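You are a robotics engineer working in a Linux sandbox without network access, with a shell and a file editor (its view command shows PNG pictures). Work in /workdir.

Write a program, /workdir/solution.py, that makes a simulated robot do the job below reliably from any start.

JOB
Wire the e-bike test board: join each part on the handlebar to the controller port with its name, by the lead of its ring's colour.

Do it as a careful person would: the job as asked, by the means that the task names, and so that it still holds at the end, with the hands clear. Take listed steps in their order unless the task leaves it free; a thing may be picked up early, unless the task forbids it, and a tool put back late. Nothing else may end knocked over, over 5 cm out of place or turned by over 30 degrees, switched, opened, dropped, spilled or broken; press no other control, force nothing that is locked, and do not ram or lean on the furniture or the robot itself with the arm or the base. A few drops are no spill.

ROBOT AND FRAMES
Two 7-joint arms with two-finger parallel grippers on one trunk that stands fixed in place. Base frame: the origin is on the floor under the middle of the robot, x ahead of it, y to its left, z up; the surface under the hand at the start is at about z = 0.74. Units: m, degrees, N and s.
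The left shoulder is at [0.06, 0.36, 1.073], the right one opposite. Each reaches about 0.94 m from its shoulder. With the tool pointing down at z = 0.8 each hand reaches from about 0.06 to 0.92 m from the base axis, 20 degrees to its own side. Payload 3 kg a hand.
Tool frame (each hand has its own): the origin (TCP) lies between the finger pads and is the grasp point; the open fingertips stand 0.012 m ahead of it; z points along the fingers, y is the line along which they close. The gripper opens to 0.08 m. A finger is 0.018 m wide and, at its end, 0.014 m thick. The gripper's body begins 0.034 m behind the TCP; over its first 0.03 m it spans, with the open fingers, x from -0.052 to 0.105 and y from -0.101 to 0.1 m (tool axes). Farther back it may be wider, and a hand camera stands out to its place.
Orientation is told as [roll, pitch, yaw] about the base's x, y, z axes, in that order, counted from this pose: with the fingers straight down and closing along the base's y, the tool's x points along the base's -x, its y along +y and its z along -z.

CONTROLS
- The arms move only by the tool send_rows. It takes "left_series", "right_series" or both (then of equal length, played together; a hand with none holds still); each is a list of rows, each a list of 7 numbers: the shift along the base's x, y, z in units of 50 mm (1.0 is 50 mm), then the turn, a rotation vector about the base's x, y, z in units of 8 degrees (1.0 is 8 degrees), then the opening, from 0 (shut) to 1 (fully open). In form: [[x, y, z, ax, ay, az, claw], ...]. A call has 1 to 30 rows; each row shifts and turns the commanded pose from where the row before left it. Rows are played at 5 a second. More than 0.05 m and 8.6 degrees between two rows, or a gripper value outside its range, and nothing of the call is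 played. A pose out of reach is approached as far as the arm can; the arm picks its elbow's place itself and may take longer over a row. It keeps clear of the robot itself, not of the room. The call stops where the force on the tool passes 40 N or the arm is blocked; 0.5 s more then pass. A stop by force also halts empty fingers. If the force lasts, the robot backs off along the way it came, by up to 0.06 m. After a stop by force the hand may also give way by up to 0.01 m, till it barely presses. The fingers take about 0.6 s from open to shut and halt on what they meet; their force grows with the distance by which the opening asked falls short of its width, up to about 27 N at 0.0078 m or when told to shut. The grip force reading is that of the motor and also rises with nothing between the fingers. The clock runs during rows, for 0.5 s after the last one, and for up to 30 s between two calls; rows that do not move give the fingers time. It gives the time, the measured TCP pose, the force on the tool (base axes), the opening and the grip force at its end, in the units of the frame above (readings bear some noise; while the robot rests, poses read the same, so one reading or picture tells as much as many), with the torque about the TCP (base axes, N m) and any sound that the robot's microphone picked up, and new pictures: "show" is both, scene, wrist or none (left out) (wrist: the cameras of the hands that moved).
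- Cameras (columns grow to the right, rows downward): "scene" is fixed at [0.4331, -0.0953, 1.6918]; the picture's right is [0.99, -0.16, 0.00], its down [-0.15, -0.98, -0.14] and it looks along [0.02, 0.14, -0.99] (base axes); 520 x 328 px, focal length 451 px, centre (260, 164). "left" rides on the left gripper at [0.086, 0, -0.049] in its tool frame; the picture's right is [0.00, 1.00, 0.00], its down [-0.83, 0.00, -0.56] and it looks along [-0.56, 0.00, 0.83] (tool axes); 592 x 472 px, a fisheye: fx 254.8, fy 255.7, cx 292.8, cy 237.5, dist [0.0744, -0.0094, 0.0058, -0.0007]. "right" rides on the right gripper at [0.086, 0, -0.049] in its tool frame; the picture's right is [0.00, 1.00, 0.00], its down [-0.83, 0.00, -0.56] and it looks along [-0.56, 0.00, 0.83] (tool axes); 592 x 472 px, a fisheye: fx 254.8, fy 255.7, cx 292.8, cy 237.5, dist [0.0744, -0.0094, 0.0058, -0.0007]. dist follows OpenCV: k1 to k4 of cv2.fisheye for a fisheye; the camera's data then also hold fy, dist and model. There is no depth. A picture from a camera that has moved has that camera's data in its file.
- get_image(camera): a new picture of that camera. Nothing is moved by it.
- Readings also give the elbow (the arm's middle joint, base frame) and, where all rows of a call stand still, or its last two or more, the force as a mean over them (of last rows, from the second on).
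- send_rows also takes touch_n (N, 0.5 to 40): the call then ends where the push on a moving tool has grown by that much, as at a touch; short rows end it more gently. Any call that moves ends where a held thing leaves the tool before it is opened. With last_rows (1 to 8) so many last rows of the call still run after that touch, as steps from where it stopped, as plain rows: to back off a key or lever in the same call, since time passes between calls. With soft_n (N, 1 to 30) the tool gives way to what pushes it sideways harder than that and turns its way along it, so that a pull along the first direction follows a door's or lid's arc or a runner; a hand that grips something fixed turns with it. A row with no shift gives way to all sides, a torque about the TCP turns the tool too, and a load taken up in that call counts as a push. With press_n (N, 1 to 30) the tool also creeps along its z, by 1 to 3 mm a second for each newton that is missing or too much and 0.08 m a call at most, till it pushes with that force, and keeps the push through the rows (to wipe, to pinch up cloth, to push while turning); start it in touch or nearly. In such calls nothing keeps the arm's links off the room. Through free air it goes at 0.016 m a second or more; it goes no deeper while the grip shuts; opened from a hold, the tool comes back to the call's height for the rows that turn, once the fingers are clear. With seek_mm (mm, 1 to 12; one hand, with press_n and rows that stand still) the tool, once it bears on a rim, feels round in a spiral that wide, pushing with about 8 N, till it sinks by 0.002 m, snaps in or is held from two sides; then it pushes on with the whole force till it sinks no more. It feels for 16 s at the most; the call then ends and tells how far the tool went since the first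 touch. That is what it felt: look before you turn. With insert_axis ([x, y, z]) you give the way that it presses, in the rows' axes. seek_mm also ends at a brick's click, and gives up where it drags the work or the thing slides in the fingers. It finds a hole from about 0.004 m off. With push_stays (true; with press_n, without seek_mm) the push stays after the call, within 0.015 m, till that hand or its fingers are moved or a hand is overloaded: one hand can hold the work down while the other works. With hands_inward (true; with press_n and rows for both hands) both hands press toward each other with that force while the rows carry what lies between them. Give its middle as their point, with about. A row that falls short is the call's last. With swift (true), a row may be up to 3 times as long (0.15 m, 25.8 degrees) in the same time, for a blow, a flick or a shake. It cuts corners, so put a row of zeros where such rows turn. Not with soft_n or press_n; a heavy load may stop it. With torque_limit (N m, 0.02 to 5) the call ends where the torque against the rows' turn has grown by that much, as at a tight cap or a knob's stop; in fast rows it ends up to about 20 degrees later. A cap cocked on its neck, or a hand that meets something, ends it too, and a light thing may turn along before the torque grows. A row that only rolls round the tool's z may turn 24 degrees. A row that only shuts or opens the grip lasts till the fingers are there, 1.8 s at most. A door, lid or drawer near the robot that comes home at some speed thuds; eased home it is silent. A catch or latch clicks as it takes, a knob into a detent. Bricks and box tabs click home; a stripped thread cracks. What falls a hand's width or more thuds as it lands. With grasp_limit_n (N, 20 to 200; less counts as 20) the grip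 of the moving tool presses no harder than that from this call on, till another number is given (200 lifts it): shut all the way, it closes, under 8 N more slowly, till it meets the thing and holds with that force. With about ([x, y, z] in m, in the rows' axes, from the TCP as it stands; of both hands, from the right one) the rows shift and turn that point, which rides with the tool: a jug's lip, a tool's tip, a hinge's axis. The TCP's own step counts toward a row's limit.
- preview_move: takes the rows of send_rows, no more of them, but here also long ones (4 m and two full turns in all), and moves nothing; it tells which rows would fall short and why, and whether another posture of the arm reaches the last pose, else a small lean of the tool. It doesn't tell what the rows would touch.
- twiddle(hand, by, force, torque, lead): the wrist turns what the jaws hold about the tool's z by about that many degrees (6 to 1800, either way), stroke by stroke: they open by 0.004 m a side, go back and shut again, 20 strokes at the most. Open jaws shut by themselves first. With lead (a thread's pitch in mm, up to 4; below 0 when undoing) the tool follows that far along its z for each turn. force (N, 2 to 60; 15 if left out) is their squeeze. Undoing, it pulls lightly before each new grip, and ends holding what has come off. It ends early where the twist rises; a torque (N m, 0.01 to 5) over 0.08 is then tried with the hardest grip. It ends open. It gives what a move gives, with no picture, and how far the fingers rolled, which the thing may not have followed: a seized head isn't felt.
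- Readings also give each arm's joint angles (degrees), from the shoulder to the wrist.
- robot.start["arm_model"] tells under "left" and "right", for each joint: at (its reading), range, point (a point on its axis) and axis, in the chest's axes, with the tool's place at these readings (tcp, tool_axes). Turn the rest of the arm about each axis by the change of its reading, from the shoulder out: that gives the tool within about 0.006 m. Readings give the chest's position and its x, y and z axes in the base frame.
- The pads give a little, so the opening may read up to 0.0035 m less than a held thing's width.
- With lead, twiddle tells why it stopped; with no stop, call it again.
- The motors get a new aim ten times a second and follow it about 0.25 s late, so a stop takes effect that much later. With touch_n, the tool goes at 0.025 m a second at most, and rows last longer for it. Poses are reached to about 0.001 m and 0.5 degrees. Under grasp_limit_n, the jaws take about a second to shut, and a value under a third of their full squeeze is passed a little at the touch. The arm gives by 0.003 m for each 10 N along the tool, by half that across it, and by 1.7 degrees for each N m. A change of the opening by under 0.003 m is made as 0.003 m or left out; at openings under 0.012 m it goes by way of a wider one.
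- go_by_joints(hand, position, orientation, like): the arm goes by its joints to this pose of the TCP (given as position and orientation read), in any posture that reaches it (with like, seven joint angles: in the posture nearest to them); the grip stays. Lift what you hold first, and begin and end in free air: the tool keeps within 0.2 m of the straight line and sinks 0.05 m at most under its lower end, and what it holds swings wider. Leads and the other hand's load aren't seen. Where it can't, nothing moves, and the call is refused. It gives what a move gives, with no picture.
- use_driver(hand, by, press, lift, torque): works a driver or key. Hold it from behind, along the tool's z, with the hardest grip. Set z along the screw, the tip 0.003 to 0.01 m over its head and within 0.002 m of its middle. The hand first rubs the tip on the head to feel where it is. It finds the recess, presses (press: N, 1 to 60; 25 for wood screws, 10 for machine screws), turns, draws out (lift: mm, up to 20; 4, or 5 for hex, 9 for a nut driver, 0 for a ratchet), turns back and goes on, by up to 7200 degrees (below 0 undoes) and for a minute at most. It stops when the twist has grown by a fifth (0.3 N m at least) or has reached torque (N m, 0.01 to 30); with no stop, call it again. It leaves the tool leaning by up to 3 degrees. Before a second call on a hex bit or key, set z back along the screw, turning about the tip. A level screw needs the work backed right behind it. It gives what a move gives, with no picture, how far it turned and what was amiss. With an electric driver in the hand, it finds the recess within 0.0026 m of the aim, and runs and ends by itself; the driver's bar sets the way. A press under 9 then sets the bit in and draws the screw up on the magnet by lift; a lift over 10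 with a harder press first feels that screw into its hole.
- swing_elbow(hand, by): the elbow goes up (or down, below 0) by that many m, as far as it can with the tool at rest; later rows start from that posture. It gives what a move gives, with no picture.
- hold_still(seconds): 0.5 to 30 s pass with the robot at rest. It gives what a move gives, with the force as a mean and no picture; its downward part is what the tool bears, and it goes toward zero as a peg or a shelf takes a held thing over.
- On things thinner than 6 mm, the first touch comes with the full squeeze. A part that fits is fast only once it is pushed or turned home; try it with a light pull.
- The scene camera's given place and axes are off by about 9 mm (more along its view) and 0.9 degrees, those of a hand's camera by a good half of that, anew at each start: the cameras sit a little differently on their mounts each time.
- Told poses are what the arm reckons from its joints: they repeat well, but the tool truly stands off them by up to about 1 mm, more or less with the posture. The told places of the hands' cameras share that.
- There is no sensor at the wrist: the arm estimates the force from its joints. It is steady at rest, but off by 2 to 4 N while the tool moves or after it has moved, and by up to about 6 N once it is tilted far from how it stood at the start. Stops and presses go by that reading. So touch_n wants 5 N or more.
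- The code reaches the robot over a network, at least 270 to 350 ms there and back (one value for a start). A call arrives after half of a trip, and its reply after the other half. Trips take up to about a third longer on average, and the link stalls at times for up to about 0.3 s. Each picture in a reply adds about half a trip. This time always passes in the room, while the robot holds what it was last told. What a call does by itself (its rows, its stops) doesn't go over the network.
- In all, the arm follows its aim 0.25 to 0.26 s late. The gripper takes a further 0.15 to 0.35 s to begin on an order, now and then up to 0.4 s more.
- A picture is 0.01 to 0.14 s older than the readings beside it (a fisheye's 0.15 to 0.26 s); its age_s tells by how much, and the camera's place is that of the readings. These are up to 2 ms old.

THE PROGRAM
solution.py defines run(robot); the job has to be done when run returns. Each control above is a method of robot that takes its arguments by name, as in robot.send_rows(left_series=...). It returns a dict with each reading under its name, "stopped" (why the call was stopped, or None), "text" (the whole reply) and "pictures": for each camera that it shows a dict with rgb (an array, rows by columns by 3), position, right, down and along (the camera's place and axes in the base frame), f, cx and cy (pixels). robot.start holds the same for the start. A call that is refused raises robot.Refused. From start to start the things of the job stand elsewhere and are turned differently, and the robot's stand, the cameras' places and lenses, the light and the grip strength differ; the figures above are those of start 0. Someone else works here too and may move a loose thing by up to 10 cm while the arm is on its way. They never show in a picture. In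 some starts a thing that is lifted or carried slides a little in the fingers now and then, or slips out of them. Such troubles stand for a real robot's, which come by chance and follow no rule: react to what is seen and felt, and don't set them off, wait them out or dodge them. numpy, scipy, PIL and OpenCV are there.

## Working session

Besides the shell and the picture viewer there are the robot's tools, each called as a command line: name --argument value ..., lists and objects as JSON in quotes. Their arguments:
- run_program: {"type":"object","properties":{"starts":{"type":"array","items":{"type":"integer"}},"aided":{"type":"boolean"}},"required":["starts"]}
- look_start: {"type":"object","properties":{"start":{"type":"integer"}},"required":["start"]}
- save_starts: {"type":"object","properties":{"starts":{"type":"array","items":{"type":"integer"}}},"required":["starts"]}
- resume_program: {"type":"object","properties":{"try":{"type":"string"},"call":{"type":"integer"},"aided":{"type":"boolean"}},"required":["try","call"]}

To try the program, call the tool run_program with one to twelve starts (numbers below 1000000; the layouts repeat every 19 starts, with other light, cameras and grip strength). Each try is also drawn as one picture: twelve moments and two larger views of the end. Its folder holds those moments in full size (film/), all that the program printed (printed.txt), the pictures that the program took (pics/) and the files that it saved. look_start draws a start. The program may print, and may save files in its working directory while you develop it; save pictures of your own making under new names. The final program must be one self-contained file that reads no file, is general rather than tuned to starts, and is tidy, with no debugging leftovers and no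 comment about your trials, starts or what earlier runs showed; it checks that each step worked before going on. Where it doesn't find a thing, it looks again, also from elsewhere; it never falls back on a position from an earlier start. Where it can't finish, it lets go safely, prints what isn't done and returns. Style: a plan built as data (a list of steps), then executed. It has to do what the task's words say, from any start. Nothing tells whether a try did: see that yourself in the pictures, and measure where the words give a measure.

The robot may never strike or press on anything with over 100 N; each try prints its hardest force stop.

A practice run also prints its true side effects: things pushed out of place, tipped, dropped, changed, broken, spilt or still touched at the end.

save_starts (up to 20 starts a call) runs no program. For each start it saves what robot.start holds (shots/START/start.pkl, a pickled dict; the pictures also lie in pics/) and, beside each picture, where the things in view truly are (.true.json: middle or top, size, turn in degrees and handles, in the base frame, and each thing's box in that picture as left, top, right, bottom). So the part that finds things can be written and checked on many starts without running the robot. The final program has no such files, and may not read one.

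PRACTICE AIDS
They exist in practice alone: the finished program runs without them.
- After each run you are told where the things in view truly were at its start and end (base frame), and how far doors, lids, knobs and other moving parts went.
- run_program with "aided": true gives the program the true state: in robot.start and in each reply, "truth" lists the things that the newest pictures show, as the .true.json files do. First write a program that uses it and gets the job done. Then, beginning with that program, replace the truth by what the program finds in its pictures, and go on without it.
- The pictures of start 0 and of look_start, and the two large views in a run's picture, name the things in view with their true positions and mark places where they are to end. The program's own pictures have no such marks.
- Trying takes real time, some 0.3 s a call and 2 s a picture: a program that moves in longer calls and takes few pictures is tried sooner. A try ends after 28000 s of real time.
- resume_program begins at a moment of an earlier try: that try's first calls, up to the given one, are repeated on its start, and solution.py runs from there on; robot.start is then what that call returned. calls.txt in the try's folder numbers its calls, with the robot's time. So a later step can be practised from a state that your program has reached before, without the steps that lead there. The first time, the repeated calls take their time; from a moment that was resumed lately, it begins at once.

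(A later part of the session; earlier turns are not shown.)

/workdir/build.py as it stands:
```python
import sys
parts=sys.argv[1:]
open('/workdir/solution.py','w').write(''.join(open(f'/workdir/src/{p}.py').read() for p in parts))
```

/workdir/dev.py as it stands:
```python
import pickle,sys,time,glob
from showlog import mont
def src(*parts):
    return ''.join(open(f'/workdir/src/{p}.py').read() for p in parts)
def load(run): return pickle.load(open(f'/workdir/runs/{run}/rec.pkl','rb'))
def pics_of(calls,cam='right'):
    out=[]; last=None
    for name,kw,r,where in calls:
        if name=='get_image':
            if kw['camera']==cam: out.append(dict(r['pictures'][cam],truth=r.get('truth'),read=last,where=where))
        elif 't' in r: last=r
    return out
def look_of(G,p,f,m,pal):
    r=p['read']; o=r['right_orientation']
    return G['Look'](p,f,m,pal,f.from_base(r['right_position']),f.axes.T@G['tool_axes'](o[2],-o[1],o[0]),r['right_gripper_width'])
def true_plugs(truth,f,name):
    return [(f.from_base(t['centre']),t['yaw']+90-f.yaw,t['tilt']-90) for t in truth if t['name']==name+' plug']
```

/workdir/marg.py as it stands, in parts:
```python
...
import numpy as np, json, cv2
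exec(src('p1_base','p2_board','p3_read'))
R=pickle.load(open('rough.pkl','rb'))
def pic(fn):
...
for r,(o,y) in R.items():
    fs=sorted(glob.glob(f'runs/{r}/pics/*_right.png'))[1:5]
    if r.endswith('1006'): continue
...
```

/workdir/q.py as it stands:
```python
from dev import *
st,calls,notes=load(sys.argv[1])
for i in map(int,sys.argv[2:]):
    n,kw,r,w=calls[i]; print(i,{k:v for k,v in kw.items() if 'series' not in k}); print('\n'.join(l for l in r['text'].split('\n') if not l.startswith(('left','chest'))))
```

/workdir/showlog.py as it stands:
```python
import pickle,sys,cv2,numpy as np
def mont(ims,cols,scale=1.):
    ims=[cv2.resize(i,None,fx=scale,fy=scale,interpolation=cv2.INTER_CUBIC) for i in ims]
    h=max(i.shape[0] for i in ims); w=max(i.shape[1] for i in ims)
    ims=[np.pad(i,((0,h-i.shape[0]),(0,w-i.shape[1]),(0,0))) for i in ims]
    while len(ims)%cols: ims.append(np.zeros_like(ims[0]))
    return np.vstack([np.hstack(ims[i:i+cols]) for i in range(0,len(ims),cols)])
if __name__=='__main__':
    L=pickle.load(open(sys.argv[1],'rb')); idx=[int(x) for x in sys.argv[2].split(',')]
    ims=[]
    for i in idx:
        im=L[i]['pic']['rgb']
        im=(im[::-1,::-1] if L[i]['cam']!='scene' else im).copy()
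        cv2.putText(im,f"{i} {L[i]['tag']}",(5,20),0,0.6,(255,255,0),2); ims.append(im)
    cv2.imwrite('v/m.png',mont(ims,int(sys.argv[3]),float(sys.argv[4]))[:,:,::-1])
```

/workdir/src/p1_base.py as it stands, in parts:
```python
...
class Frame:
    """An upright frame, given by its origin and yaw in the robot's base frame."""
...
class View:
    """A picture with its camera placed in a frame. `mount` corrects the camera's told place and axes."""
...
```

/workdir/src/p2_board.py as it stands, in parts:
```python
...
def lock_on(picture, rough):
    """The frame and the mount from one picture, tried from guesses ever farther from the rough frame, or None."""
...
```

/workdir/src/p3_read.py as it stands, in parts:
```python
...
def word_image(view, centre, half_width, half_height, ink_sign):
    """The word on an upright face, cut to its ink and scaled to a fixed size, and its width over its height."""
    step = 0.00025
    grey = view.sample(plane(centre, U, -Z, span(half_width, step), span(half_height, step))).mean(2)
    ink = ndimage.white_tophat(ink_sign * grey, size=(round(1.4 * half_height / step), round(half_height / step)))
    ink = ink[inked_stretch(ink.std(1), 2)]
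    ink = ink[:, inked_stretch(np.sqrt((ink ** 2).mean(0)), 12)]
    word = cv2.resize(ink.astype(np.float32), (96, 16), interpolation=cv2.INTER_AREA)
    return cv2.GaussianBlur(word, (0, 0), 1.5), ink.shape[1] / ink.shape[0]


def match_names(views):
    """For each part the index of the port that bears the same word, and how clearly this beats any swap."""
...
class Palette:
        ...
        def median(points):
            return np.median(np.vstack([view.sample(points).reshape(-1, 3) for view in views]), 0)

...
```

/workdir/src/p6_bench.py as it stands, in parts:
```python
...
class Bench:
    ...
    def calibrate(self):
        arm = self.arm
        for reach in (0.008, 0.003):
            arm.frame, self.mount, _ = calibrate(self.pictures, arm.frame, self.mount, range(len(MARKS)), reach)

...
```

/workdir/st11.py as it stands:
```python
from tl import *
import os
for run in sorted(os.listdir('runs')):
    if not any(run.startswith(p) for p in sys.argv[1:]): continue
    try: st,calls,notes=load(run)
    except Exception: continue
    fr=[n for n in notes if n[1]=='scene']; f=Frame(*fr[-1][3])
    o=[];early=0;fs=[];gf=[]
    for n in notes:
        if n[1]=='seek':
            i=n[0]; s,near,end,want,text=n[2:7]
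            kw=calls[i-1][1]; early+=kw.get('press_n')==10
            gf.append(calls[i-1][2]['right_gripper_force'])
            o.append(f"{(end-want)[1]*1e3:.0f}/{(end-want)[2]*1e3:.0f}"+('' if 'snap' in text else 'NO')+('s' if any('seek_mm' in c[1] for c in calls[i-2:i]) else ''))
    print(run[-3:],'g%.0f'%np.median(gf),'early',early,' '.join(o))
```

View /workdir/v/m.png

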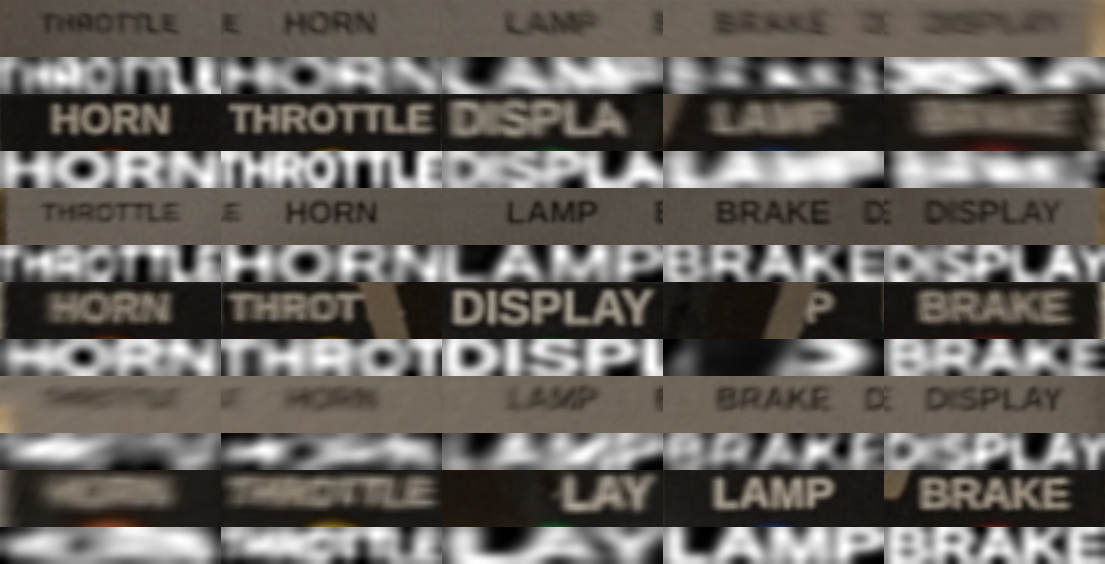

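```bash
cd /workdir && cat > marg2.py <<'E'
from dev import *
import numpy as np, json, cv2
exec(src('p1_base','p2_board'))
R=pickle.load(open('rough.pkl','rb'))
def pic(fn):
    d=json.load(open(fn[:-4]+'.json')); d['rgb']=cv2.imread(fn)[...,::-1].copy(); return d
V={}
for r,(o,y) in R.items():
    fs=sorted(glob.glob(f'runs/{r}/pics/*_right.png'))[1:5]
    if r.endswith('1006'): continue
    P=[pic(f) for f in fs]; f,m=lock_on(P[0],Frame(o,y))
    for reach in (0.008,0.003): f,m,a=calibrate(P,f,m,range(10),reach)
    V[r]=[View(p,f,m) for p in P[1:]]
for gap in (12,16,20,24):
    exec(src('p3_read').replace('.mean(0)), 12)]',f'.mean(0)), {gap})]'))
    M=[match_names(v) for v in V.values()]; print(gap,{''.join(map(str,o)) for o,_ in M},np.sort([m for _,m in M])[:8].round(2),np.median([m for _,m in M]))
E
python marg2.py
```

```text
12 {'10423'} [0.46 0.78 0.8  0.82 0.82 0.87 0.89 0.9 ] 1.2147596
16 {'10423'} [0.46 0.78 0.8  0.82 0.87 0.89 0.9  0.91] 1.2147596
20 {'10423'} [0.78 0.8  0.82 0.87 0.89 0.91 0.92 0.97] 1.2147596
24 {'10423'} [0.78 0.8  0.82 0.87 0.89 0.91 0.92 0.97] 1.2179983
```

```bash
cd /workdir && sed -i 's/\.mean(0)), 12)\]/.mean(0)), 20)]/' src/p3_read.py && grep -n "20)\]" src/p3_read.py && python build.py p1_base p2_board p3_read p4_leads p5_grasp p6_bench dev_rec && python -c "import ast;ast.parse(open('solution.py').read())"; rm -rf src_bak6; cp -r src src_bak6; df -h . | tail -1
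```

```text
18:    ink = ink[:, inked_stretch(np.sqrt((ink ** 2).mean(0)), 20)]
/dev/vda        252G   14G   68G  18% /
```

run_program --starts '[1006,711,712,713,714,715,716,717,718,719,720,721]' --aided true

```text
start 1006: the program ran to its end; ended at 840 s after 373 calls; force stops 2, the hardest at 40 N; side effects: none; picture: runs/067_start1006/film.png
truly, at the start (base frame, m): orange lead middle [0.544, -0.14, 0.743]; orange plug middle [0.42, -0.013, 0.746], turned 44.0 degrees; orange plug middle [0.669, -0.267, 0.746], turned -136.0 degrees; yellow lead middle [0.62, -0.066, 0.743]; yellow plug middle [0.494, 0.06, 0.746], turned 42.0 degrees; yellow plug middle [0.745, -0.191, 0.746], turned -135.0 degrees; green lead middle [0.467, -0.099, 0.743]; green plug middle [0.34, 0.026, 0.746], turned 45.0 degrees; green plug middle [0.593, -0.224, 0.746], turned -135.0 degrees; blue lead middle [0.508, -0.06, 0.743]; blue plug middle [0.384, 0.066, 0.746], turned 45.0 degrees; blue plug middle [0.633, -0.187, 0.746], turned -135.0 degrees; red lead middle [0.577, 0.0, 0.743]; red plug middle [0.449, 0.123, 0.746], turned 46.0 degrees; red plug middle [0.704, -0.124, 0.746], turned -134.0 degrees
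truly, at the end (base frame, m): orange lead middle [0.472, 0.052, 0.802]; orange plug middle [0.5, 0.182, 0.836], turned -46.0 degrees; orange plug middle [0.57, 0.039, 0.78], turned -45.0 degrees; yellow lead middle [0.504, 0.015, 0.798]; yellow plug middle [0.568, 0.115, 0.835], turned -45.0 degrees; yellow plug middle [0.541, 0.068, 0.78], turned -45.0 degrees; green lead middle [0.619, -0.074, 0.797]; green plug middle [0.635, 0.048, 0.835], turned -45.0 degrees; green plug middle [0.655, -0.045, 0.78], turned -45.0 degrees; blue lead middle [0.596, -0.074, 0.785]; blue plug middle [0.702, -0.019, 0.835], turned -45.0 degrees; blue plug middle [0.598, 0.011, 0.78], turned -45.0 degrees; red lead middle [0.644, -0.121, 0.795]; red plug middle [0.769, -0.087, 0.835], turned -45.0 degrees; red plug middle [0.626, -0.017, 0.78], turned -45.0 degrees
Setback with the yellow lead (take): a finger came down on something.
Setback with the yellow lead (take): a finger came down on something.
All five leads are wired.
real s 1473 cpu 72 sim 839.4

start 711: the program ran to its end; ended at 1023 s after 445 calls; force stops 0; side effects: none; picture: runs/067_start711/film.png
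truly, at the start (base frame, m): orange lead middle [0.524, -0.107, 0.743]; orange plug middle [0.396, 0.017, 0.746], turned 46.0 degrees; orange plug middle [0.652, -0.231, 0.746], turned -134.0 degrees; yellow lead middle [0.574, 0.004, 0.743]; yellow plug middle [0.443, 0.123, 0.746], turned 48.0 degrees; yellow plug middle [0.706, -0.116, 0.746], turned -132.0 degrees; green lead middle [0.423, -0.041, 0.743]; green plug middle [0.292, 0.079, 0.746], turned 48.0 degrees; green plug middle [0.554, -0.161, 0.746], turned -132.0 degrees; blue lead middle [0.465, -0.013, 0.743]; blue plug middle [0.342, 0.115, 0.746], turned 44.0 degrees; blue plug middle [0.588, -0.142, 0.746], turned -136.0 degrees; red lead middle [0.539, -0.038, 0.743]; red plug middle [0.421, 0.095, 0.746], turned 42.0 degrees; red plug middle [0.657, -0.171, 0.746], turned -138.0 degrees
truly, at the end (base frame, m): orange lead middle [0.444, 0.082, 0.812]; orange plug middle [0.465, 0.217, 0.836], turned -46.0 degrees; orange plug middle [0.534, 0.075, 0.78], turned -45.0 degrees; yellow lead middle [0.469, 0.052, 0.792]; yellow plug middle [0.532, 0.15, 0.835], turned -45.0 degrees; yellow plug middle [0.506, 0.103, 0.781], turned -45.0 degrees; green lead middle [0.58, -0.038, 0.796]; green plug middle [0.599, 0.083, 0.835], turned -45.0 degrees; green plug middle [0.619, -0.01, 0.78], turned -45.0 degrees; blue lead middle [0.56, -0.039, 0.786]; blue plug middle [0.667, 0.016, 0.835], turned -45.0 degrees; blue plug middle [0.563, 0.046, 0.78], turned -45.0 degrees; red lead middle [0.605, -0.082, 0.795]; red plug middle [0.734, -0.051, 0.835], turned -44.0 degrees; red plug middle [0.591, 0.018, 0.78], turned -45.0 degrees
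Setback with the yellow lead (take): a finger came down on something.
Setback with the yellow lead (take): a finger came down on something.
All five leads are wired.
real s 1694 cpu 89 sim 1022.9

start 712: the program ran to its end; ended at 782 s after 350 calls; force stops 0; side effects: none; picture: runs/067_start712/film.png
truly, at the start (base frame, m): orange lead middle [0.591, -0.058, 0.743]; orange plug middle [0.488, 0.087, 0.747], turned 33.0 degrees; orange plug middle [0.696, -0.201, 0.746], turned -144.0 degrees; yellow lead middle [0.53, 0.035, 0.743]; yellow plug middle [0.41, 0.165, 0.746], turned 42.0 degrees; yellow plug middle [0.651, -0.095, 0.746], turned -137.0 degrees; green lead middle [0.471, -0.098, 0.743]; green plug middle [0.34, 0.022, 0.746], turned 47.0 degrees; green plug middle [0.601, -0.219, 0.746], turned -133.0 degrees; blue lead middle [0.494, -0.044, 0.743]; blue plug middle [0.371, 0.084, 0.746], turned 44.0 degrees; blue plug middle [0.618, -0.172, 0.746], turned -136.0 degrees; red lead middle [0.511, -0.012, 0.743]; red plug middle [0.387, 0.116, 0.746], turned 44.0 degrees; red plug middle [0.635, -0.139, 0.746], turned -136.0 degrees
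truly, at the end (base frame, m): orange lead middle [0.44, 0.085, 0.803]; orange plug middle [0.465, 0.218, 0.835], turned -45.0 degrees; orange plug middle [0.534, 0.075, 0.78], turned -45.0 degrees; yellow lead middle [0.47, 0.05, 0.799]; yellow plug middle [0.532, 0.15, 0.835], turned -45.0 degrees; yellow plug middle [0.506, 0.103, 0.78], turned -45.0 degrees; green lead middle [0.583, -0.038, 0.796]; green plug middle [0.599, 0.083, 0.835], turned -45.0 degrees; green plug middle [0.619, -0.01, 0.78], turned -45.0 degrees; blue lead middle [0.56, -0.039, 0.786]; blue plug middle [0.667, 0.016, 0.835], turned -45.0 degrees; blue plug middle [0.563, 0.046, 0.78], turned -45.0 degrees; red lead middle [0.605, -0.082, 0.794]; red plug middle [0.734, -0.051, 0.835], turned -45.0 degrees; red plug middle [0.591, 0.018, 0.78], turned -45.0 degrees
All five leads are wired.
real s 1383 cpu 51 sim 781.9

start 713: the program ran to its end; ended at 996 s after 438 calls; force stops 0; side effects: none; picture: runs/067_start713/film.png
truly, at the start (base frame, m): orange lead middle [0.627, -0.129, 0.743]; orange plug middle [0.492, -0.012, 0.747], turned 52.0 degrees; orange plug middle [0.753, -0.254, 0.746], turned -136.0 degrees; yellow lead middle [0.611, 0.036, 0.743]; yellow plug middle [0.48, 0.156, 0.746], turned 48.0 degrees; yellow plug middle [0.743, -0.084, 0.746], turned -132.0 degrees; green lead middle [0.498, -0.048, 0.743]; green plug middle [0.369, 0.074, 0.746], turned 47.0 degrees; green plug middle [0.617, -0.179, 0.746], turned -142.0 degrees; blue lead middle [0.571, -0.09, 0.743]; blue plug middle [0.463, 0.051, 0.747], turned 37.0 degrees; blue plug middle [0.681, -0.23, 0.747], turned -144.0 degrees; red lead middle [0.551, 0.003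, 0.743]; red plug middle [0.426, 0.13, 0.746], turned 44.0 degrees; red plug middle [0.676, -0.124, 0.746], turned -136.0 degrees
truly, at the end (base frame, m): orange lead middle [0.502, 0.091, 0.819]; orange plug middle [0.536, 0.218, 0.836], turned 134.0 degrees; orange plug middle [0.605, 0.075, 0.78], turned 135.0 degrees; yellow lead middle [0.537, 0.055, 0.787]; yellow plug middle [0.603, 0.15, 0.835], turned -45.0 degrees; yellow plug middle [0.577, 0.103, 0.78], turned -45.0 degrees; green lead middle [0.628, -0.026, 0.781]; green plug middle [0.67, 0.083, 0.835], turned -45.0 degrees; green plug middle [0.69, -0.01, 0.78], turned -45.0 degrees; blue lead middle [0.639, -0.038, 0.776]; blue plug middle [0.737, 0.016, 0.835], turned -44.0 degrees; blue plug middle [0.633, 0.046, 0.78], turned -45.0 degrees; red lead middle [0.677, -0.084, 0.797]; red plug middle [0.805, -0.051, 0.835], turned -45.0 degrees; red plug middle [0.662, 0.018, 0.78], turned -45.0 degrees
All five leads are wired.
real s 1650 cpu 78 sim 995.4

start 714: the program ran to its end; ended at 829 s after 363 calls; force stops 0; side effects: none; picture: runs/067_start714/film.png
truly, at the start (base frame, m): orange lead middle [0.551, -0.101, 0.743]; orange plug middle [0.412, 0.01, 0.746], turned 51.0 degrees; orange plug middle [0.69, -0.212, 0.746], turned -129.0 degrees; yellow lead middle [0.541, 0.04, 0.743]; yellow plug middle [0.417, 0.168, 0.746], turned 44.0 degrees; yellow plug middle [0.664, -0.087, 0.746], turned -136.0 degrees; green lead middle [0.449, -0.073, 0.743]; green plug middle [0.33, 0.059, 0.746], turned 42.0 degrees; green plug middle [0.567, -0.206, 0.746], turned -138.0 degrees; blue lead middle [0.489, -0.032, 0.744]; blue plug middle [0.364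, 0.093, 0.746], turned 45.0 degrees; blue plug middle [0.615, -0.158, 0.747], turned -135.0 degrees; red lead middle [0.596, -0.073, 0.743]; red plug middle [0.454, 0.035, 0.746], turned 53.0 degrees; red plug middle [0.738, -0.18, 0.746], turned -127.0 degrees
truly, at the end (base frame, m): orange lead middle [0.439, 0.086, 0.801]; orange plug middle [0.465, 0.218, 0.835], turned -46.0 degrees; orange plug middle [0.534, 0.075, 0.78], turned -45.0 degrees; yellow lead middle [0.468, 0.05, 0.799]; yellow plug middle [0.532, 0.15, 0.835], turned -45.0 degrees; yellow plug middle [0.506, 0.103, 0.78], turned -45.0 degrees; green lead middle [0.583, -0.038, 0.795]; green plug middle [0.6, 0.083, 0.835], turned -45.0 degrees; green plug middle [0.619, -0.01, 0.78], turned -45.0 degrees; blue lead middle [0.56, -0.039, 0.785]; blue plug middle [0.667, 0.016, 0.835], turned -45.0 degrees; blue plug middle [0.563, 0.046, 0.78], turned -45.0 degrees; red lead middle [0.605, -0.082, 0.793]; red plug middle [0.734, -0.051, 0.835], turned -44.0 degrees; red plug middle [0.591, 0.018, 0.78], turned -45.0 degrees
All five leads are wired.
real s 1418 cpu 61 sim 828.9

start 715: the program ran to its end; ended at 895 s after 402 calls; force stops 0; side effects: none; picture: runs/067_start715/film.png
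truly, at the start (base frame, m): orange lead middle [0.507, -0.099, 0.743]; orange plug middle [0.377, 0.022, 0.746], turned 47.0 degrees; orange plug middle [0.636, -0.221, 0.746], turned -133.0 degrees; yellow lead middle [0.525, 0.059, 0.746]; yellow plug middle [0.39, 0.173, 0.746], turned 46.0 degrees; yellow plug middle [0.676, -0.033, 0.758], turned -112.0 degrees; green lead middle [0.441, -0.067, 0.743]; green plug middle [0.316, 0.06, 0.746], turned 45.0 degrees; green plug middle [0.566, -0.193, 0.746], turned -135.0 degrees; blue lead middle [0.591, -0.024, 0.746]; blue plug middle [0.486, 0.119, 0.746], turned -149.0 degrees; blue plug middle [0.721, -0.144, 0.746], turned 52.0 degrees; red lead middle [0.557, -0.076, 0.743]; red plug middle [0.443, 0.061, 0.746], turned 40.0 degrees; red plug middle [0.672, -0.212, 0.746], turned -140.0 degrees
truly, at the end (base frame, m): orange lead middle [0.439, 0.086, 0.801]; orange plug middle [0.465, 0.218, 0.835], turned -45.0 degrees; orange plug middle [0.534, 0.075, 0.78], turned -45.0 degrees; yellow lead middle [0.467, 0.05, 0.801]; yellow plug middle [0.532, 0.15, 0.835], turned -45.0 degrees; yellow plug middle [0.506, 0.103, 0.78], turned -45.0 degrees; green lead middle [0.581, -0.039, 0.798]; green plug middle [0.599, 0.083, 0.835], turned -45.0 degrees; green plug middle [0.619, -0.01, 0.78], turned -45.0 degrees; blue lead middle [0.56, -0.039, 0.787]; blue plug middle [0.667, 0.016, 0.835], turned -45.0 degrees; blue plug middle [0.563, 0.046, 0.78], turned -45.0 degrees; red lead middle [0.605, -0.081, 0.794]; red plug middle [0.734, -0.051, 0.835], turned -45.0 degrees; red plug middle [0.591, 0.018, 0.78], turned -45.0 degrees
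Setback with the yellow lead (take): the plug slipped out of the fingers.
All five leads are wired.
real s 1533 cpu 82 sim 894.4

start 716: the program ran to its end; ended at 783 s after 350 calls; force stops 0; side effects: none; picture: runs/067_start716/film.png
truly, at the start (base frame, m): orange lead middle [0.502, -0.105, 0.743]; orange plug middle [0.374, 0.019, 0.746], turned 45.0 degrees; orange plug middle [0.628, -0.23, 0.746], turned -135.0 degrees; yellow lead middle [0.532, 0.023, 0.743]; yellow plug middle [0.409, 0.152, 0.746], turned 44.0 degrees; yellow plug middle [0.655, -0.105, 0.746], turned -136.0 degrees; green lead middle [0.446, -0.071, 0.743]; green plug middle [0.321, 0.056, 0.746], turned 44.0 degrees; green plug middle [0.569, -0.199, 0.746], turned -136.0 degrees; blue lead middle [0.48, -0.026, 0.743]; blue plug middle [0.355, 0.101, 0.746], turned 44.0 degrees; blue plug middle [0.604, -0.153, 0.746], turned -136.0 degrees; red lead middle [0.565, -0.074, 0.743]; red plug middle [0.434, 0.046, 0.746], turned 48.0 degrees; red plug middle [0.696, -0.193, 0.746], turned -132.0 degrees
truly, at the end (base frame, m): orange lead middle [0.44, 0.086, 0.802]; orange plug middle [0.465, 0.218, 0.835], turned -45.0 degrees; orange plug middle [0.534, 0.075, 0.78], turned -46.0 degrees; yellow lead middle [0.468, 0.05, 0.801]; yellow plug middle [0.532, 0.15, 0.835], turned -46.0 degrees; yellow plug middle [0.506, 0.103, 0.78], turned -45.0 degrees; green lead middle [0.583, -0.039, 0.797]; green plug middle [0.6, 0.083, 0.835], turned -45.0 degrees; green plug middle [0.619, -0.01, 0.78], turned -45.0 degrees; blue lead middle [0.561, -0.039, 0.785]; blue plug middle [0.667, 0.016, 0.835], turned -45.0 degrees; blue plug middle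 [0.563, 0.046, 0.78], turned -45.0 degrees; red lead middle [0.605, -0.081, 0.793]; red plug middle [0.734, -0.051, 0.835], turned -45.0 degrees; red plug middle [0.591, 0.018, 0.78], turned -45.0 degrees
All five leads are wired.
real s 1351 cpu 50 sim 783.1

start 717: the program ran to its end; ended at 946 s after 417 calls; force stops 0; side effects: none; picture: runs/067_start717/film.png
truly, at the start (base frame, m): orange lead middle [0.53, -0.117, 0.743]; orange plug middle [0.4, 0.005, 0.746], turned 47.0 degrees; orange plug middle [0.659, -0.239, 0.746], turned -133.0 degrees; yellow lead middle [0.537, 0.019, 0.743]; yellow plug middle [0.413, 0.147, 0.746], turned 44.0 degrees; yellow plug middle [0.66, -0.109, 0.746], turned -136.0 degrees; green lead middle [0.415, -0.047, 0.743]; green plug middle [0.291, 0.08, 0.746], turned 44.0 degrees; green plug middle [0.539, -0.175, 0.746], turned -136.0 degrees; blue lead middle [0.475, -0.013, 0.743]; blue plug middle [0.349, 0.113, 0.746], turned 45.0 degrees; blue plug middle [0.601, -0.138, 0.746], turned -135.0 degrees; red lead middle [0.543, -0.049, 0.743]; red plug middle [0.422, 0.081, 0.746], turned 43.0 degrees; red plug middle [0.664, -0.179, 0.746], turned -137.0 degrees
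truly, at the end (base frame, m): orange lead middle [0.44, 0.085, 0.802]; orange plug middle [0.465, 0.218, 0.835], turned -45.0 degrees; orange plug middle [0.534, 0.075, 0.78], turned -45.0 degrees; yellow lead middle [0.47, 0.05, 0.798]; yellow plug middle [0.532, 0.15, 0.835], turned -45.0 degrees; yellow plug middle [0.506, 0.103, 0.78], turned -45.0 degrees; green lead middle [0.581, -0.038, 0.798]; green plug middle [0.599, 0.083, 0.835], turned -45.0 degrees; green plug middle [0.619, -0.01, 0.78], turned -46.0 degrees; blue lead middle [0.559, -0.038, 0.786]; blue plug middle [0.667, 0.016, 0.835], turned -45.0 degrees; blue plug middle [0.563, 0.046, 0.78], turned -45.0 degrees; red lead middle [0.605, -0.082, 0.795]; red plug middle [0.734, -0.051, 0.835], turned -45.0 degrees; red plug middle [0.591, 0.018, 0.78], turned -45.0 degrees
All five leads are wired.
real s 1533 cpu 69 sim 946.1

start 718: the program ran to its end; ended at 823 s after 365 calls; force stops 0; side effects: none; picture: runs/067_start718/film.png
truly, at the start (base frame, m): orange lead middle [0.529, -0.148, 0.744]; orange plug middle [0.418, -0.01, 0.746], turned 38.0 degrees; orange plug middle [0.648, -0.28, 0.746], turned -138.0 degrees; yellow lead middle [0.563, 0.007, 0.743]; yellow plug middle [0.432, 0.126, 0.746], turned 45.0 degrees; yellow plug middle [0.681, -0.122, 0.747], turned -145.0 degrees; green lead middle [0.464, -0.073, 0.743]; green plug middle [0.328, 0.039, 0.746], turned 45.0 degrees; green plug middle [0.606, -0.178, 0.746], turned -130.0 degrees; blue lead middle [0.556, -0.116, 0.743]; blue plug middle [0.438, 0.017, 0.746], turned 42.0 degrees; blue plug middle [0.675, -0.248, 0.746], turned -139.0 degrees; red lead middle [0.656, -0.083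, 0.743]; red plug middle [0.538, 0.048, 0.747], turned 36.0 degrees; red plug middle [0.782, -0.208, 0.746], turned -135.0 degrees
truly, at the end (base frame, m): orange lead middle [0.476, 0.05, 0.8]; orange plug middle [0.5, 0.182, 0.835], turned -45.0 degrees; orange plug middle [0.57, 0.039, 0.78], turned -45.0 degrees; yellow lead middle [0.507, 0.014, 0.797]; yellow plug middle [0.568, 0.115, 0.835], turned -45.0 degrees; yellow plug middle [0.541, 0.068, 0.78], turned -45.0 degrees; green lead middle [0.592, -0.061, 0.781]; green plug middle [0.635, 0.048, 0.835], turned -45.0 degrees; green plug middle [0.654, -0.045, 0.78], turned -46.0 degrees; blue lead middle [0.603, -0.073, 0.777]; blue plug middle [0.702, -0.019, 0.835], turned -45.0 degrees; blue plug middle [0.598, 0.011, 0.78], turned -45.0 degrees; red lead middle [0.642, -0.12, 0.797]; red plug middle [0.769, -0.087, 0.835], turned -45.0 degrees; red plug middle [0.626, -0.017, 0.78], turned -45.0 degrees
All five leads are wired.
real s 1356 cpu 59 sim 822.4

start 719: the program ran to its end; ended at 772 s after 347 calls; force stops 0; side effects: none; picture: runs/067_start719/film.png
truly, at the start (base frame, m): orange lead middle [0.447, -0.027, 0.743]; orange plug middle [0.321, 0.098, 0.746], turned 45.0 degrees; orange plug middle [0.573, -0.153, 0.746], turned -135.0 degrees; yellow lead middle [0.489, 0.081, 0.743]; yellow plug middle [0.361, 0.204, 0.746], turned 46.0 degrees; yellow plug middle [0.616, -0.042, 0.746], turned -134.0 degrees; green lead middle [0.379, -0.031, 0.743]; green plug middle [0.253, 0.094, 0.746], turned 45.0 degrees; green plug middle [0.505, -0.157, 0.746], turned -135.0 degrees; blue lead middle [0.44, 0.023, 0.743]; blue plug middle [0.314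, 0.148, 0.746], turned 45.0 degrees; blue plug middle [0.566, -0.103, 0.746], turned -135.0 degrees; red lead middle [0.546, -0.014, 0.743]; red plug middle [0.407, 0.097, 0.746], turned 51.0 degrees; red plug middle [0.685, -0.125, 0.746], turned -129.0 degrees
truly, at the end (base frame, m): orange lead middle [0.403, 0.122, 0.8]; orange plug middle [0.43, 0.253, 0.835], turned -45.0 degrees; orange plug middle [0.499, 0.11, 0.78], turned -45.0 degrees; yellow lead middle [0.433, 0.086, 0.799]; yellow plug middle [0.497, 0.186, 0.835], turned -45.0 degrees; yellow plug middle [0.471, 0.138, 0.78], turned -45.0 degrees; green lead middle [0.546, -0.003, 0.795]; green plug middle [0.564, 0.119, 0.835], turned -45.0 degrees; green plug middle [0.584, 0.025, 0.78], turned -45.0 degrees; blue lead middle [0.525, -0.003, 0.785]; blue plug middle [0.631, 0.051, 0.835], turned -45.0 degrees; blue plug middle [0.527, 0.082, 0.78], turned -45.0 degrees; red lead middle [0.57, -0.046, 0.793]; red plug middle [0.698, -0.016, 0.835], turned -45.0 degrees; red plug middle [0.556, 0.054, 0.78], turned -45.0 degrees
All five leads are wired.
real s 1302 cpu 53 sim 771.5

start 720: the program ran to its end; ended at 840 s after 365 calls; force stops 0; side effects: none; picture: runs/067_start720/film.png
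truly, at the start (base frame, m): orange lead middle [0.529, -0.122, 0.744]; orange plug middle [0.4, 0.0, 0.746], turned 46.0 degrees; orange plug middle [0.644, -0.253, 0.746], turned -147.0 degrees; yellow lead middle [0.587, -0.008, 0.743]; yellow plug middle [0.465, 0.122, 0.746], turned 43.0 degrees; yellow plug middle [0.709, -0.137, 0.746], turned -137.0 degrees; green lead middle [0.472, -0.09, 0.744]; green plug middle [0.349, 0.034, 0.746], turned 39.0 degrees; green plug middle [0.589, -0.218, 0.747], turned -148.0 degrees; blue lead middle [0.497, -0.061, 0.743]; blue plug middle [0.369, 0.062, 0.746], turned 46.0 degrees; blue plug middle [0.626, -0.184, 0.746], turned -134.0 degrees; red lead middle [0.571, -0.064, 0.743]; red plug middle [0.439, 0.055, 0.746], turned 48.0 degrees; red plug middle [0.703, -0.182, 0.746], turned -132.0 degrees
truly, at the end (base frame, m): orange lead middle [0.462, 0.069, 0.798]; orange plug middle [0.5, 0.182, 0.835], turned 135.0 degrees; orange plug middle [0.57, 0.039, 0.78], turned 135.0 degrees; yellow lead middle [0.503, 0.015, 0.798]; yellow plug middle [0.568, 0.115, 0.835], turned -45.0 degrees; yellow plug middle [0.542, 0.068, 0.78], turned -45.0 degrees; green lead middle [0.615, -0.073, 0.792]; green plug middle [0.635, 0.048, 0.835], turned -45.0 degrees; green plug middle [0.655, -0.045, 0.78], turned -45.0 degrees; blue lead middle [0.596, -0.075, 0.787]; blue plug middle [0.702, -0.019, 0.835], turned -45.0 degrees; blue plug middle [0.598, 0.011, 0.78], turned -45.0 degrees; red lead middle [0.64, -0.117, 0.795]; red plug middle [0.769, -0.087, 0.835], turned -45.0 degrees; red plug middle [0.626, -0.017, 0.78], turned -45.0 degrees
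All five leads are wired.
real s 1460 cpu 64 sim 840.0

start 721: the program ran to its end; ended at 776 s after 351 calls; force stops 0; side effects: none; picture: runs/067_start721/film.png
truly, at the start (base frame, m): orange lead middle [0.544, -0.14, 0.743]; orange plug middle [0.42, -0.013, 0.746], turned 44.0 degrees; orange plug middle [0.669, -0.267, 0.746], turned -136.0 degrees; yellow lead middle [0.62, -0.066, 0.743]; yellow plug middle [0.494, 0.06, 0.746], turned 42.0 degrees; yellow plug middle [0.745, -0.191, 0.746], turned -135.0 degrees; green lead middle [0.467, -0.099, 0.743]; green plug middle [0.34, 0.026, 0.746], turned 45.0 degrees; green plug middle [0.593, -0.224, 0.746], turned -135.0 degrees; blue lead middle [0.508, -0.06, 0.743]; blue plug middle [0.384, 0.066, 0.746], turned 45.0 degrees; blue plug middle [0.633, -0.187, 0.746], turned -135.0 degrees; red lead middle [0.577, 0.0, 0.743]; red plug middle [0.449, 0.123, 0.746], turned 46.0 degrees; red plug middle [0.704, -0.124, 0.746], turned -134.0 degrees
truly, at the end (base frame, m): orange lead middle [0.474, 0.051, 0.8]; orange plug middle [0.5, 0.182, 0.835], turned -45.0 degrees; orange plug middle [0.57, 0.04, 0.78], turned -46.0 degrees; yellow lead middle [0.504, 0.015, 0.799]; yellow plug middle [0.568, 0.115, 0.835], turned -45.0 degrees; yellow plug middle [0.541, 0.068, 0.78], turned -45.0 degrees; green lead middle [0.618, -0.074, 0.797]; green plug middle [0.635, 0.048, 0.835], turned -45.0 degrees; green plug middle [0.655, -0.045, 0.78], turned -45.0 degrees; blue lead middle [0.596, -0.074, 0.785]; blue plug middle [0.702, -0.019, 0.835], turned -45.0 degrees; blue plug middle [0.598, 0.011, 0.78], turned -45.0 degrees; red lead middle [0.644, -0.121, 0.795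]; red plug middle [0.769, -0.086, 0.835], turned -45.0 degrees; red plug middle [0.626, -0.017, 0.78], turned -45.0 degrees
All five leads are wired.
real s 1297 cpu 58 sim 775.8
```

```bash
cd /workdir; for r in 1006 711; do python tl.py 067_start$r | grep -A14 -E "take \(1, " | grep -vE "hold|seek|pressed" | cut -c1-200 | head -24; echo; done; python st11.py 067 | cut -c1-120
```

```text
#174 t399 take (1, 20.0) yellow
  #183 sv 02002  found (246,-52,6,1,0)0.84 (-107,-52,6,176,0)0.86 true (-109,-54,5,177,0) (246,-53,5,0,0)
  #185 hover sq (240,-52,16,1,20) o22 c0.0 fit (247,-52,6,-0,-1)0.81 true (246,-53,5,0,0)
    #185 t425 send/pick (240,-51,40,1,20,0) F(-0,-1,-0) w21.8  the force on the tool passed its limit at 40 
  #195 sv 02002  
#195 t440 take (1, 20.0) yellow
  #197 hover sq (234,-52,16,1,20) o22 c0.7 fit (246,-52,6,-0,-1)0.82 true (246,-53,5,0,0)
    #197 t454 send/pick (234,-52,34,0,20,0) F(-0,-2,-1) w21.8  the force on the tool passed its limit at 40 
  #207 sv 02002  
#207 t470 take (1, 20.0) yellow
  #209 hover sq (242,-52,16,0,20) o22 c1.5 fit (247,-52,6,-0,-1)0.79 true (246,-53,5,0,0)
#228 t529 take (1, 28.0) yellow
  #236 sv 01002  found (181,-135,6,9,0)0.88 true (181,-135,6,9,0)
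  #238 hover sq (175,-136,16,9,28) o22 c0.1 fit (182,-135,6,9,-1)0.83 true (181,-135,6,9,0)
#252 t580 take (4, 20.0) red
  #261 sv 00002  found (-184,-40,6,-180,0)0.85 (170,-34,6,1,0)0.82 true (-186,-41,6,-179,0) (169,-35,6,1,0)
  #263 hover pinch (172,-39,15,121,15) o52 c3.9 fit (170,-35,6,0,0)0.92 true (169,-35,6,1,0)
  #278 sv 00002  found (299,-109,6,-4,0)0.82 (-46,-55,6,162,0)0.84 true (-47,-55,6,161,0) (299,-110,5,-5,0)
  #280 hover sq (295,-109,16,-4,20) o22 c0.1 fit (300,-110,6,-4,-1)0.92 true (299,-110,5,-5,0)
  column -60
#299 t691 take (4, 28.0) red
  #308 sv 00001  found (269,-113,6,41,0)0.87 true (269,-113,6,42,0)

#19 t31 take (1, 20.0) yellow
  #21 hover pinch (-141,-46,16,22,28) o27 c7.0 fit (-136,-43,6,-177,1)0.66 true (-136,-43,7,-177,0)
  #37 sv 22222  found (-170,-151,6,-177,0)0.73 (159,-38,6,26,0)0.72 true (-170,-150,7,-177,0) (163,-37,8,26,0)
  #39 hover pinch (158,-41,16,74,28) o40 c2.8 fit (159,-38,6,27,-0)0.94 true (163,-37,8,26,0)
  #55 sv 22222  found (-44,-142,6,-170,0)0.76 (305,-101,6,-0,0)0.70 true (-42,-142,8,-171,0) (308,-100,7,-1,0)
  #57 hover sq (299,-101,16,-0,20) o22 c0.0 fit (305,-99,6,-1,-1)0.89 true (308,-100,7,-1,0)
#77 t198 take (1, 28.0) yellow
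  #85 sv 21222  found (180,-134,6,12,0)0.82 true (182,-133,8,13,-1)
  #87 hover pinch (184,-133,18,-8,0) o26 c4.7 fit (180,-132,6,12,-1)0.92 true (182,-133,8,13,-1)
  #102 sv 21222  found (159,-135,6,12,0)0.79 true (163,-135,8,12,-1)
  #104 hover sq (153,-137,16,12,28) o22 c3.3 fit (161,-134,6,12,-1)0.90 true (163,-135,8,12,-1)
    #104 t264 send/pick (153,-136,26,12,28,0) F(1,1,-0) w21.4  the force on the tool changed by as much as  
  #114 sv 21222  
#114 t280 take (1, 28.0) yellow
  #116 hover pinch (164,-134,18,11,0) o18 c4.2 fit (161,-134,6,11,-1)0.93 true (163,-135,8,12,-1)
  #131 sv 21222  found (168,-125,6,12,0)0.80 true (170,-124,7,13,0)
  #133 hover sq (162,-126,16,12,28) o22 c0.7 fit (168,-123,6,12,-1)0.87 true (170,-124,7,13,0)
    #133 t333 send/pick (161,-124,26,12,28,-0) F(3,-1,3) w22.3  the force on the tool changed by as much as  
  #143 sv 21222  
#143 t348 take (0, 20.0) orange
  #145 hover sq (254,-147,16,3,20) o22 c0.0 fit (261,-145,6,3,-1)0.78 true (262,-147,8,3,0)
#164 t406 take (0, 28.0) orange
  #172 sv 11222  found (215,-130,6,16,0)0.81 true (218,-130,8,17,0)
  #174 hover sq (210,-134,16,16,28) o20 c0.2 fit (216,-129,6,17,-1)0.89 true (218,-130,8,17,0)

006 g43 early 0 -1/-0 -0/0 1/1 -0/1 0/-0 0/-0 0/-0 -0/0 0/0 -0/0
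711 g41 early 0 -2/2s 1/-2 -1/-0 0/-0 -1/-0 -1/-0 0/-1 0/0 1/-0 -0/-0
712 g30 early 0 0/-0 -1/0 1/-0 0/-0 1/0 -0/0 -0/0 -0/-0 -0/-0 -0/-0
713 g39 early 0 -0/-0 -0/-0 0/-0 -0/0 0/-0 0/0 -0/1 -0/0 -0/-0 -1/-0
714 g38 early 0 -1/-0 -1/0 1/0 -0/1 -1/0 -0/-0 -0/1 -0/0 0/0 0/-0
715 g30 early 0 -2/0 -1/-0 1/-0 1/0 0/0 -0/-0 -0/-0 0/1 1/0 1/-0
716 g32 early 0 -2/1 0/-1 -0/-0 -0/-0 0/-1 0/0 -0/-0 0/1 1/-0 1/-0
717 g41 early 0 -1/1 -1/-0 0/-0 -0/-0 0/-0 -1/1 -1/-0 -1/-0 1/-0 0/-0
718 g26 early 0 0/0 0/1 0/-0 -1/0 -0/1 -0/1 1/-0 -0/1 -0/-0 -0/0
719 g32 early 0 -2/-0 0/-0 0/1 -1/0 1/0 1/-1 -0/-0 -1/0 1/-0 0/-0
720 g32 early 0 -0/1 -0/1 -0/-0 0/0 1/-0 0/0 1/-0 0/-0 -0/-0 0/-1
721 g31 early 0 1/0 -0/-0 0/0 -1/-0 0/0 -0/0 0/-0 -1/0 0/-0 0/1
```

```bash
cd /workdir && python q.py 067_start1006 185 197 | cut -c1-260; python tl.py 067_start1006 1 207 213 | cut -c1-150; ls runs/067_start1006/film; python - <<'E'
from dev import *
import cv2
st,calls,notes=load('067_start1006')
cv2.imwrite('v/m.png',mont([calls[184][2]['pictures']['right']['rgb'][::-1,::-1]],1,1.5)[...,::-1])
E
```

```text
185 {'touch_n': 7}
t: 424.8
right_position: [0.7428, -0.1856, 0.7811]
right_orientation: [0.3, -20.1, -44.5]
right_ft_force: [-0.8, -0.7, -0.1]
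right_torque: [0.14, -0.19, 0.03]
right_gripper_width: 0.0218
right_gripper_force: 0.1
right_joint angles: [34.1, 49.6, -19.9, 95.9, -6.9, 27.8, 72.4]
right_elbow: [0.3169, -0.2199, 1.2181]
right joints allow a turn about the tool's z of: [80.0, -310.0]
stops so far: 1, the hardest at 40 N
stopped in row 9 (right hand): the force on the tool passed its limit at 40 N (the readings are from after the stop); the commanded pose is now the measured one
197 {'touch_n': 7}
t: 454.5
right_position: [0.7379, -0.1819, 0.7745]
right_orientation: [0.0, -19.9, -44.6]
right_ft_force: [-1.9, -1.4, -0.7]
right_torque: [0.31, -0.26, -0.02]
right_gripper_width: 0.0218
right_gripper_force: 0.0
right_joint angles: [33.6, 49.8, -18.8, 96.2, -8.6, 27.8, 74.1]
right_elbow: [0.318, -0.221, 1.2173]
right joints allow a turn about the tool's z of: [80.0, -310.0]
stops so far: 2, the hardest at 40 N
stopped in row 11 (right hand): the force on the tool passed its limit at 40 N (the readings are from after the stop); the commanded pose is now the measured one
  #207 sv 02002  
#207 t470 take (1, 20.0) yellow
    #207 t483 send/travel (243,-52,70,1,20,-0) F(0,-2,0) w21.8  
    #208 right (-109,-54,5,177,0) (246,-53,5,0,0)
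  #209 hover sq (242,-52,16,0,20) o22 c1.5 fit (247,-52,6,-0,-1)0.79 true (246,-53,5,0,0)
    #209 t487 send/pick (243,-52,20,1,20,-0) F(-0,-1,-0) w21.8  
    #210 t489 send/pick (243,-52,16,1,20,-0) F(-1,-1,1) w21.8  
    #211 t490 send/grip/close_on (243,-52,16,1,20,-0) F(-1,-1,1) w11.6  
#212 t490 draw_out (0,) yellow
    #212 t494 send/carry (301,-115,340,15,50,0) F(-1,-3,-2) w11.6  
#213 t494 lay_tail (0,) yellow
    #213 t497 send/carry (301,-115,372,15,50,0) F(-3,-2,-3) w11.6  
00_0s.png
01_22s.png
02_72s.png
03_99s.png
04_148s.png
05_197s.png
06_274s.png
07_341s.png
08_483s.png
09_602s.png
10_786s.png
11_840s.png
```

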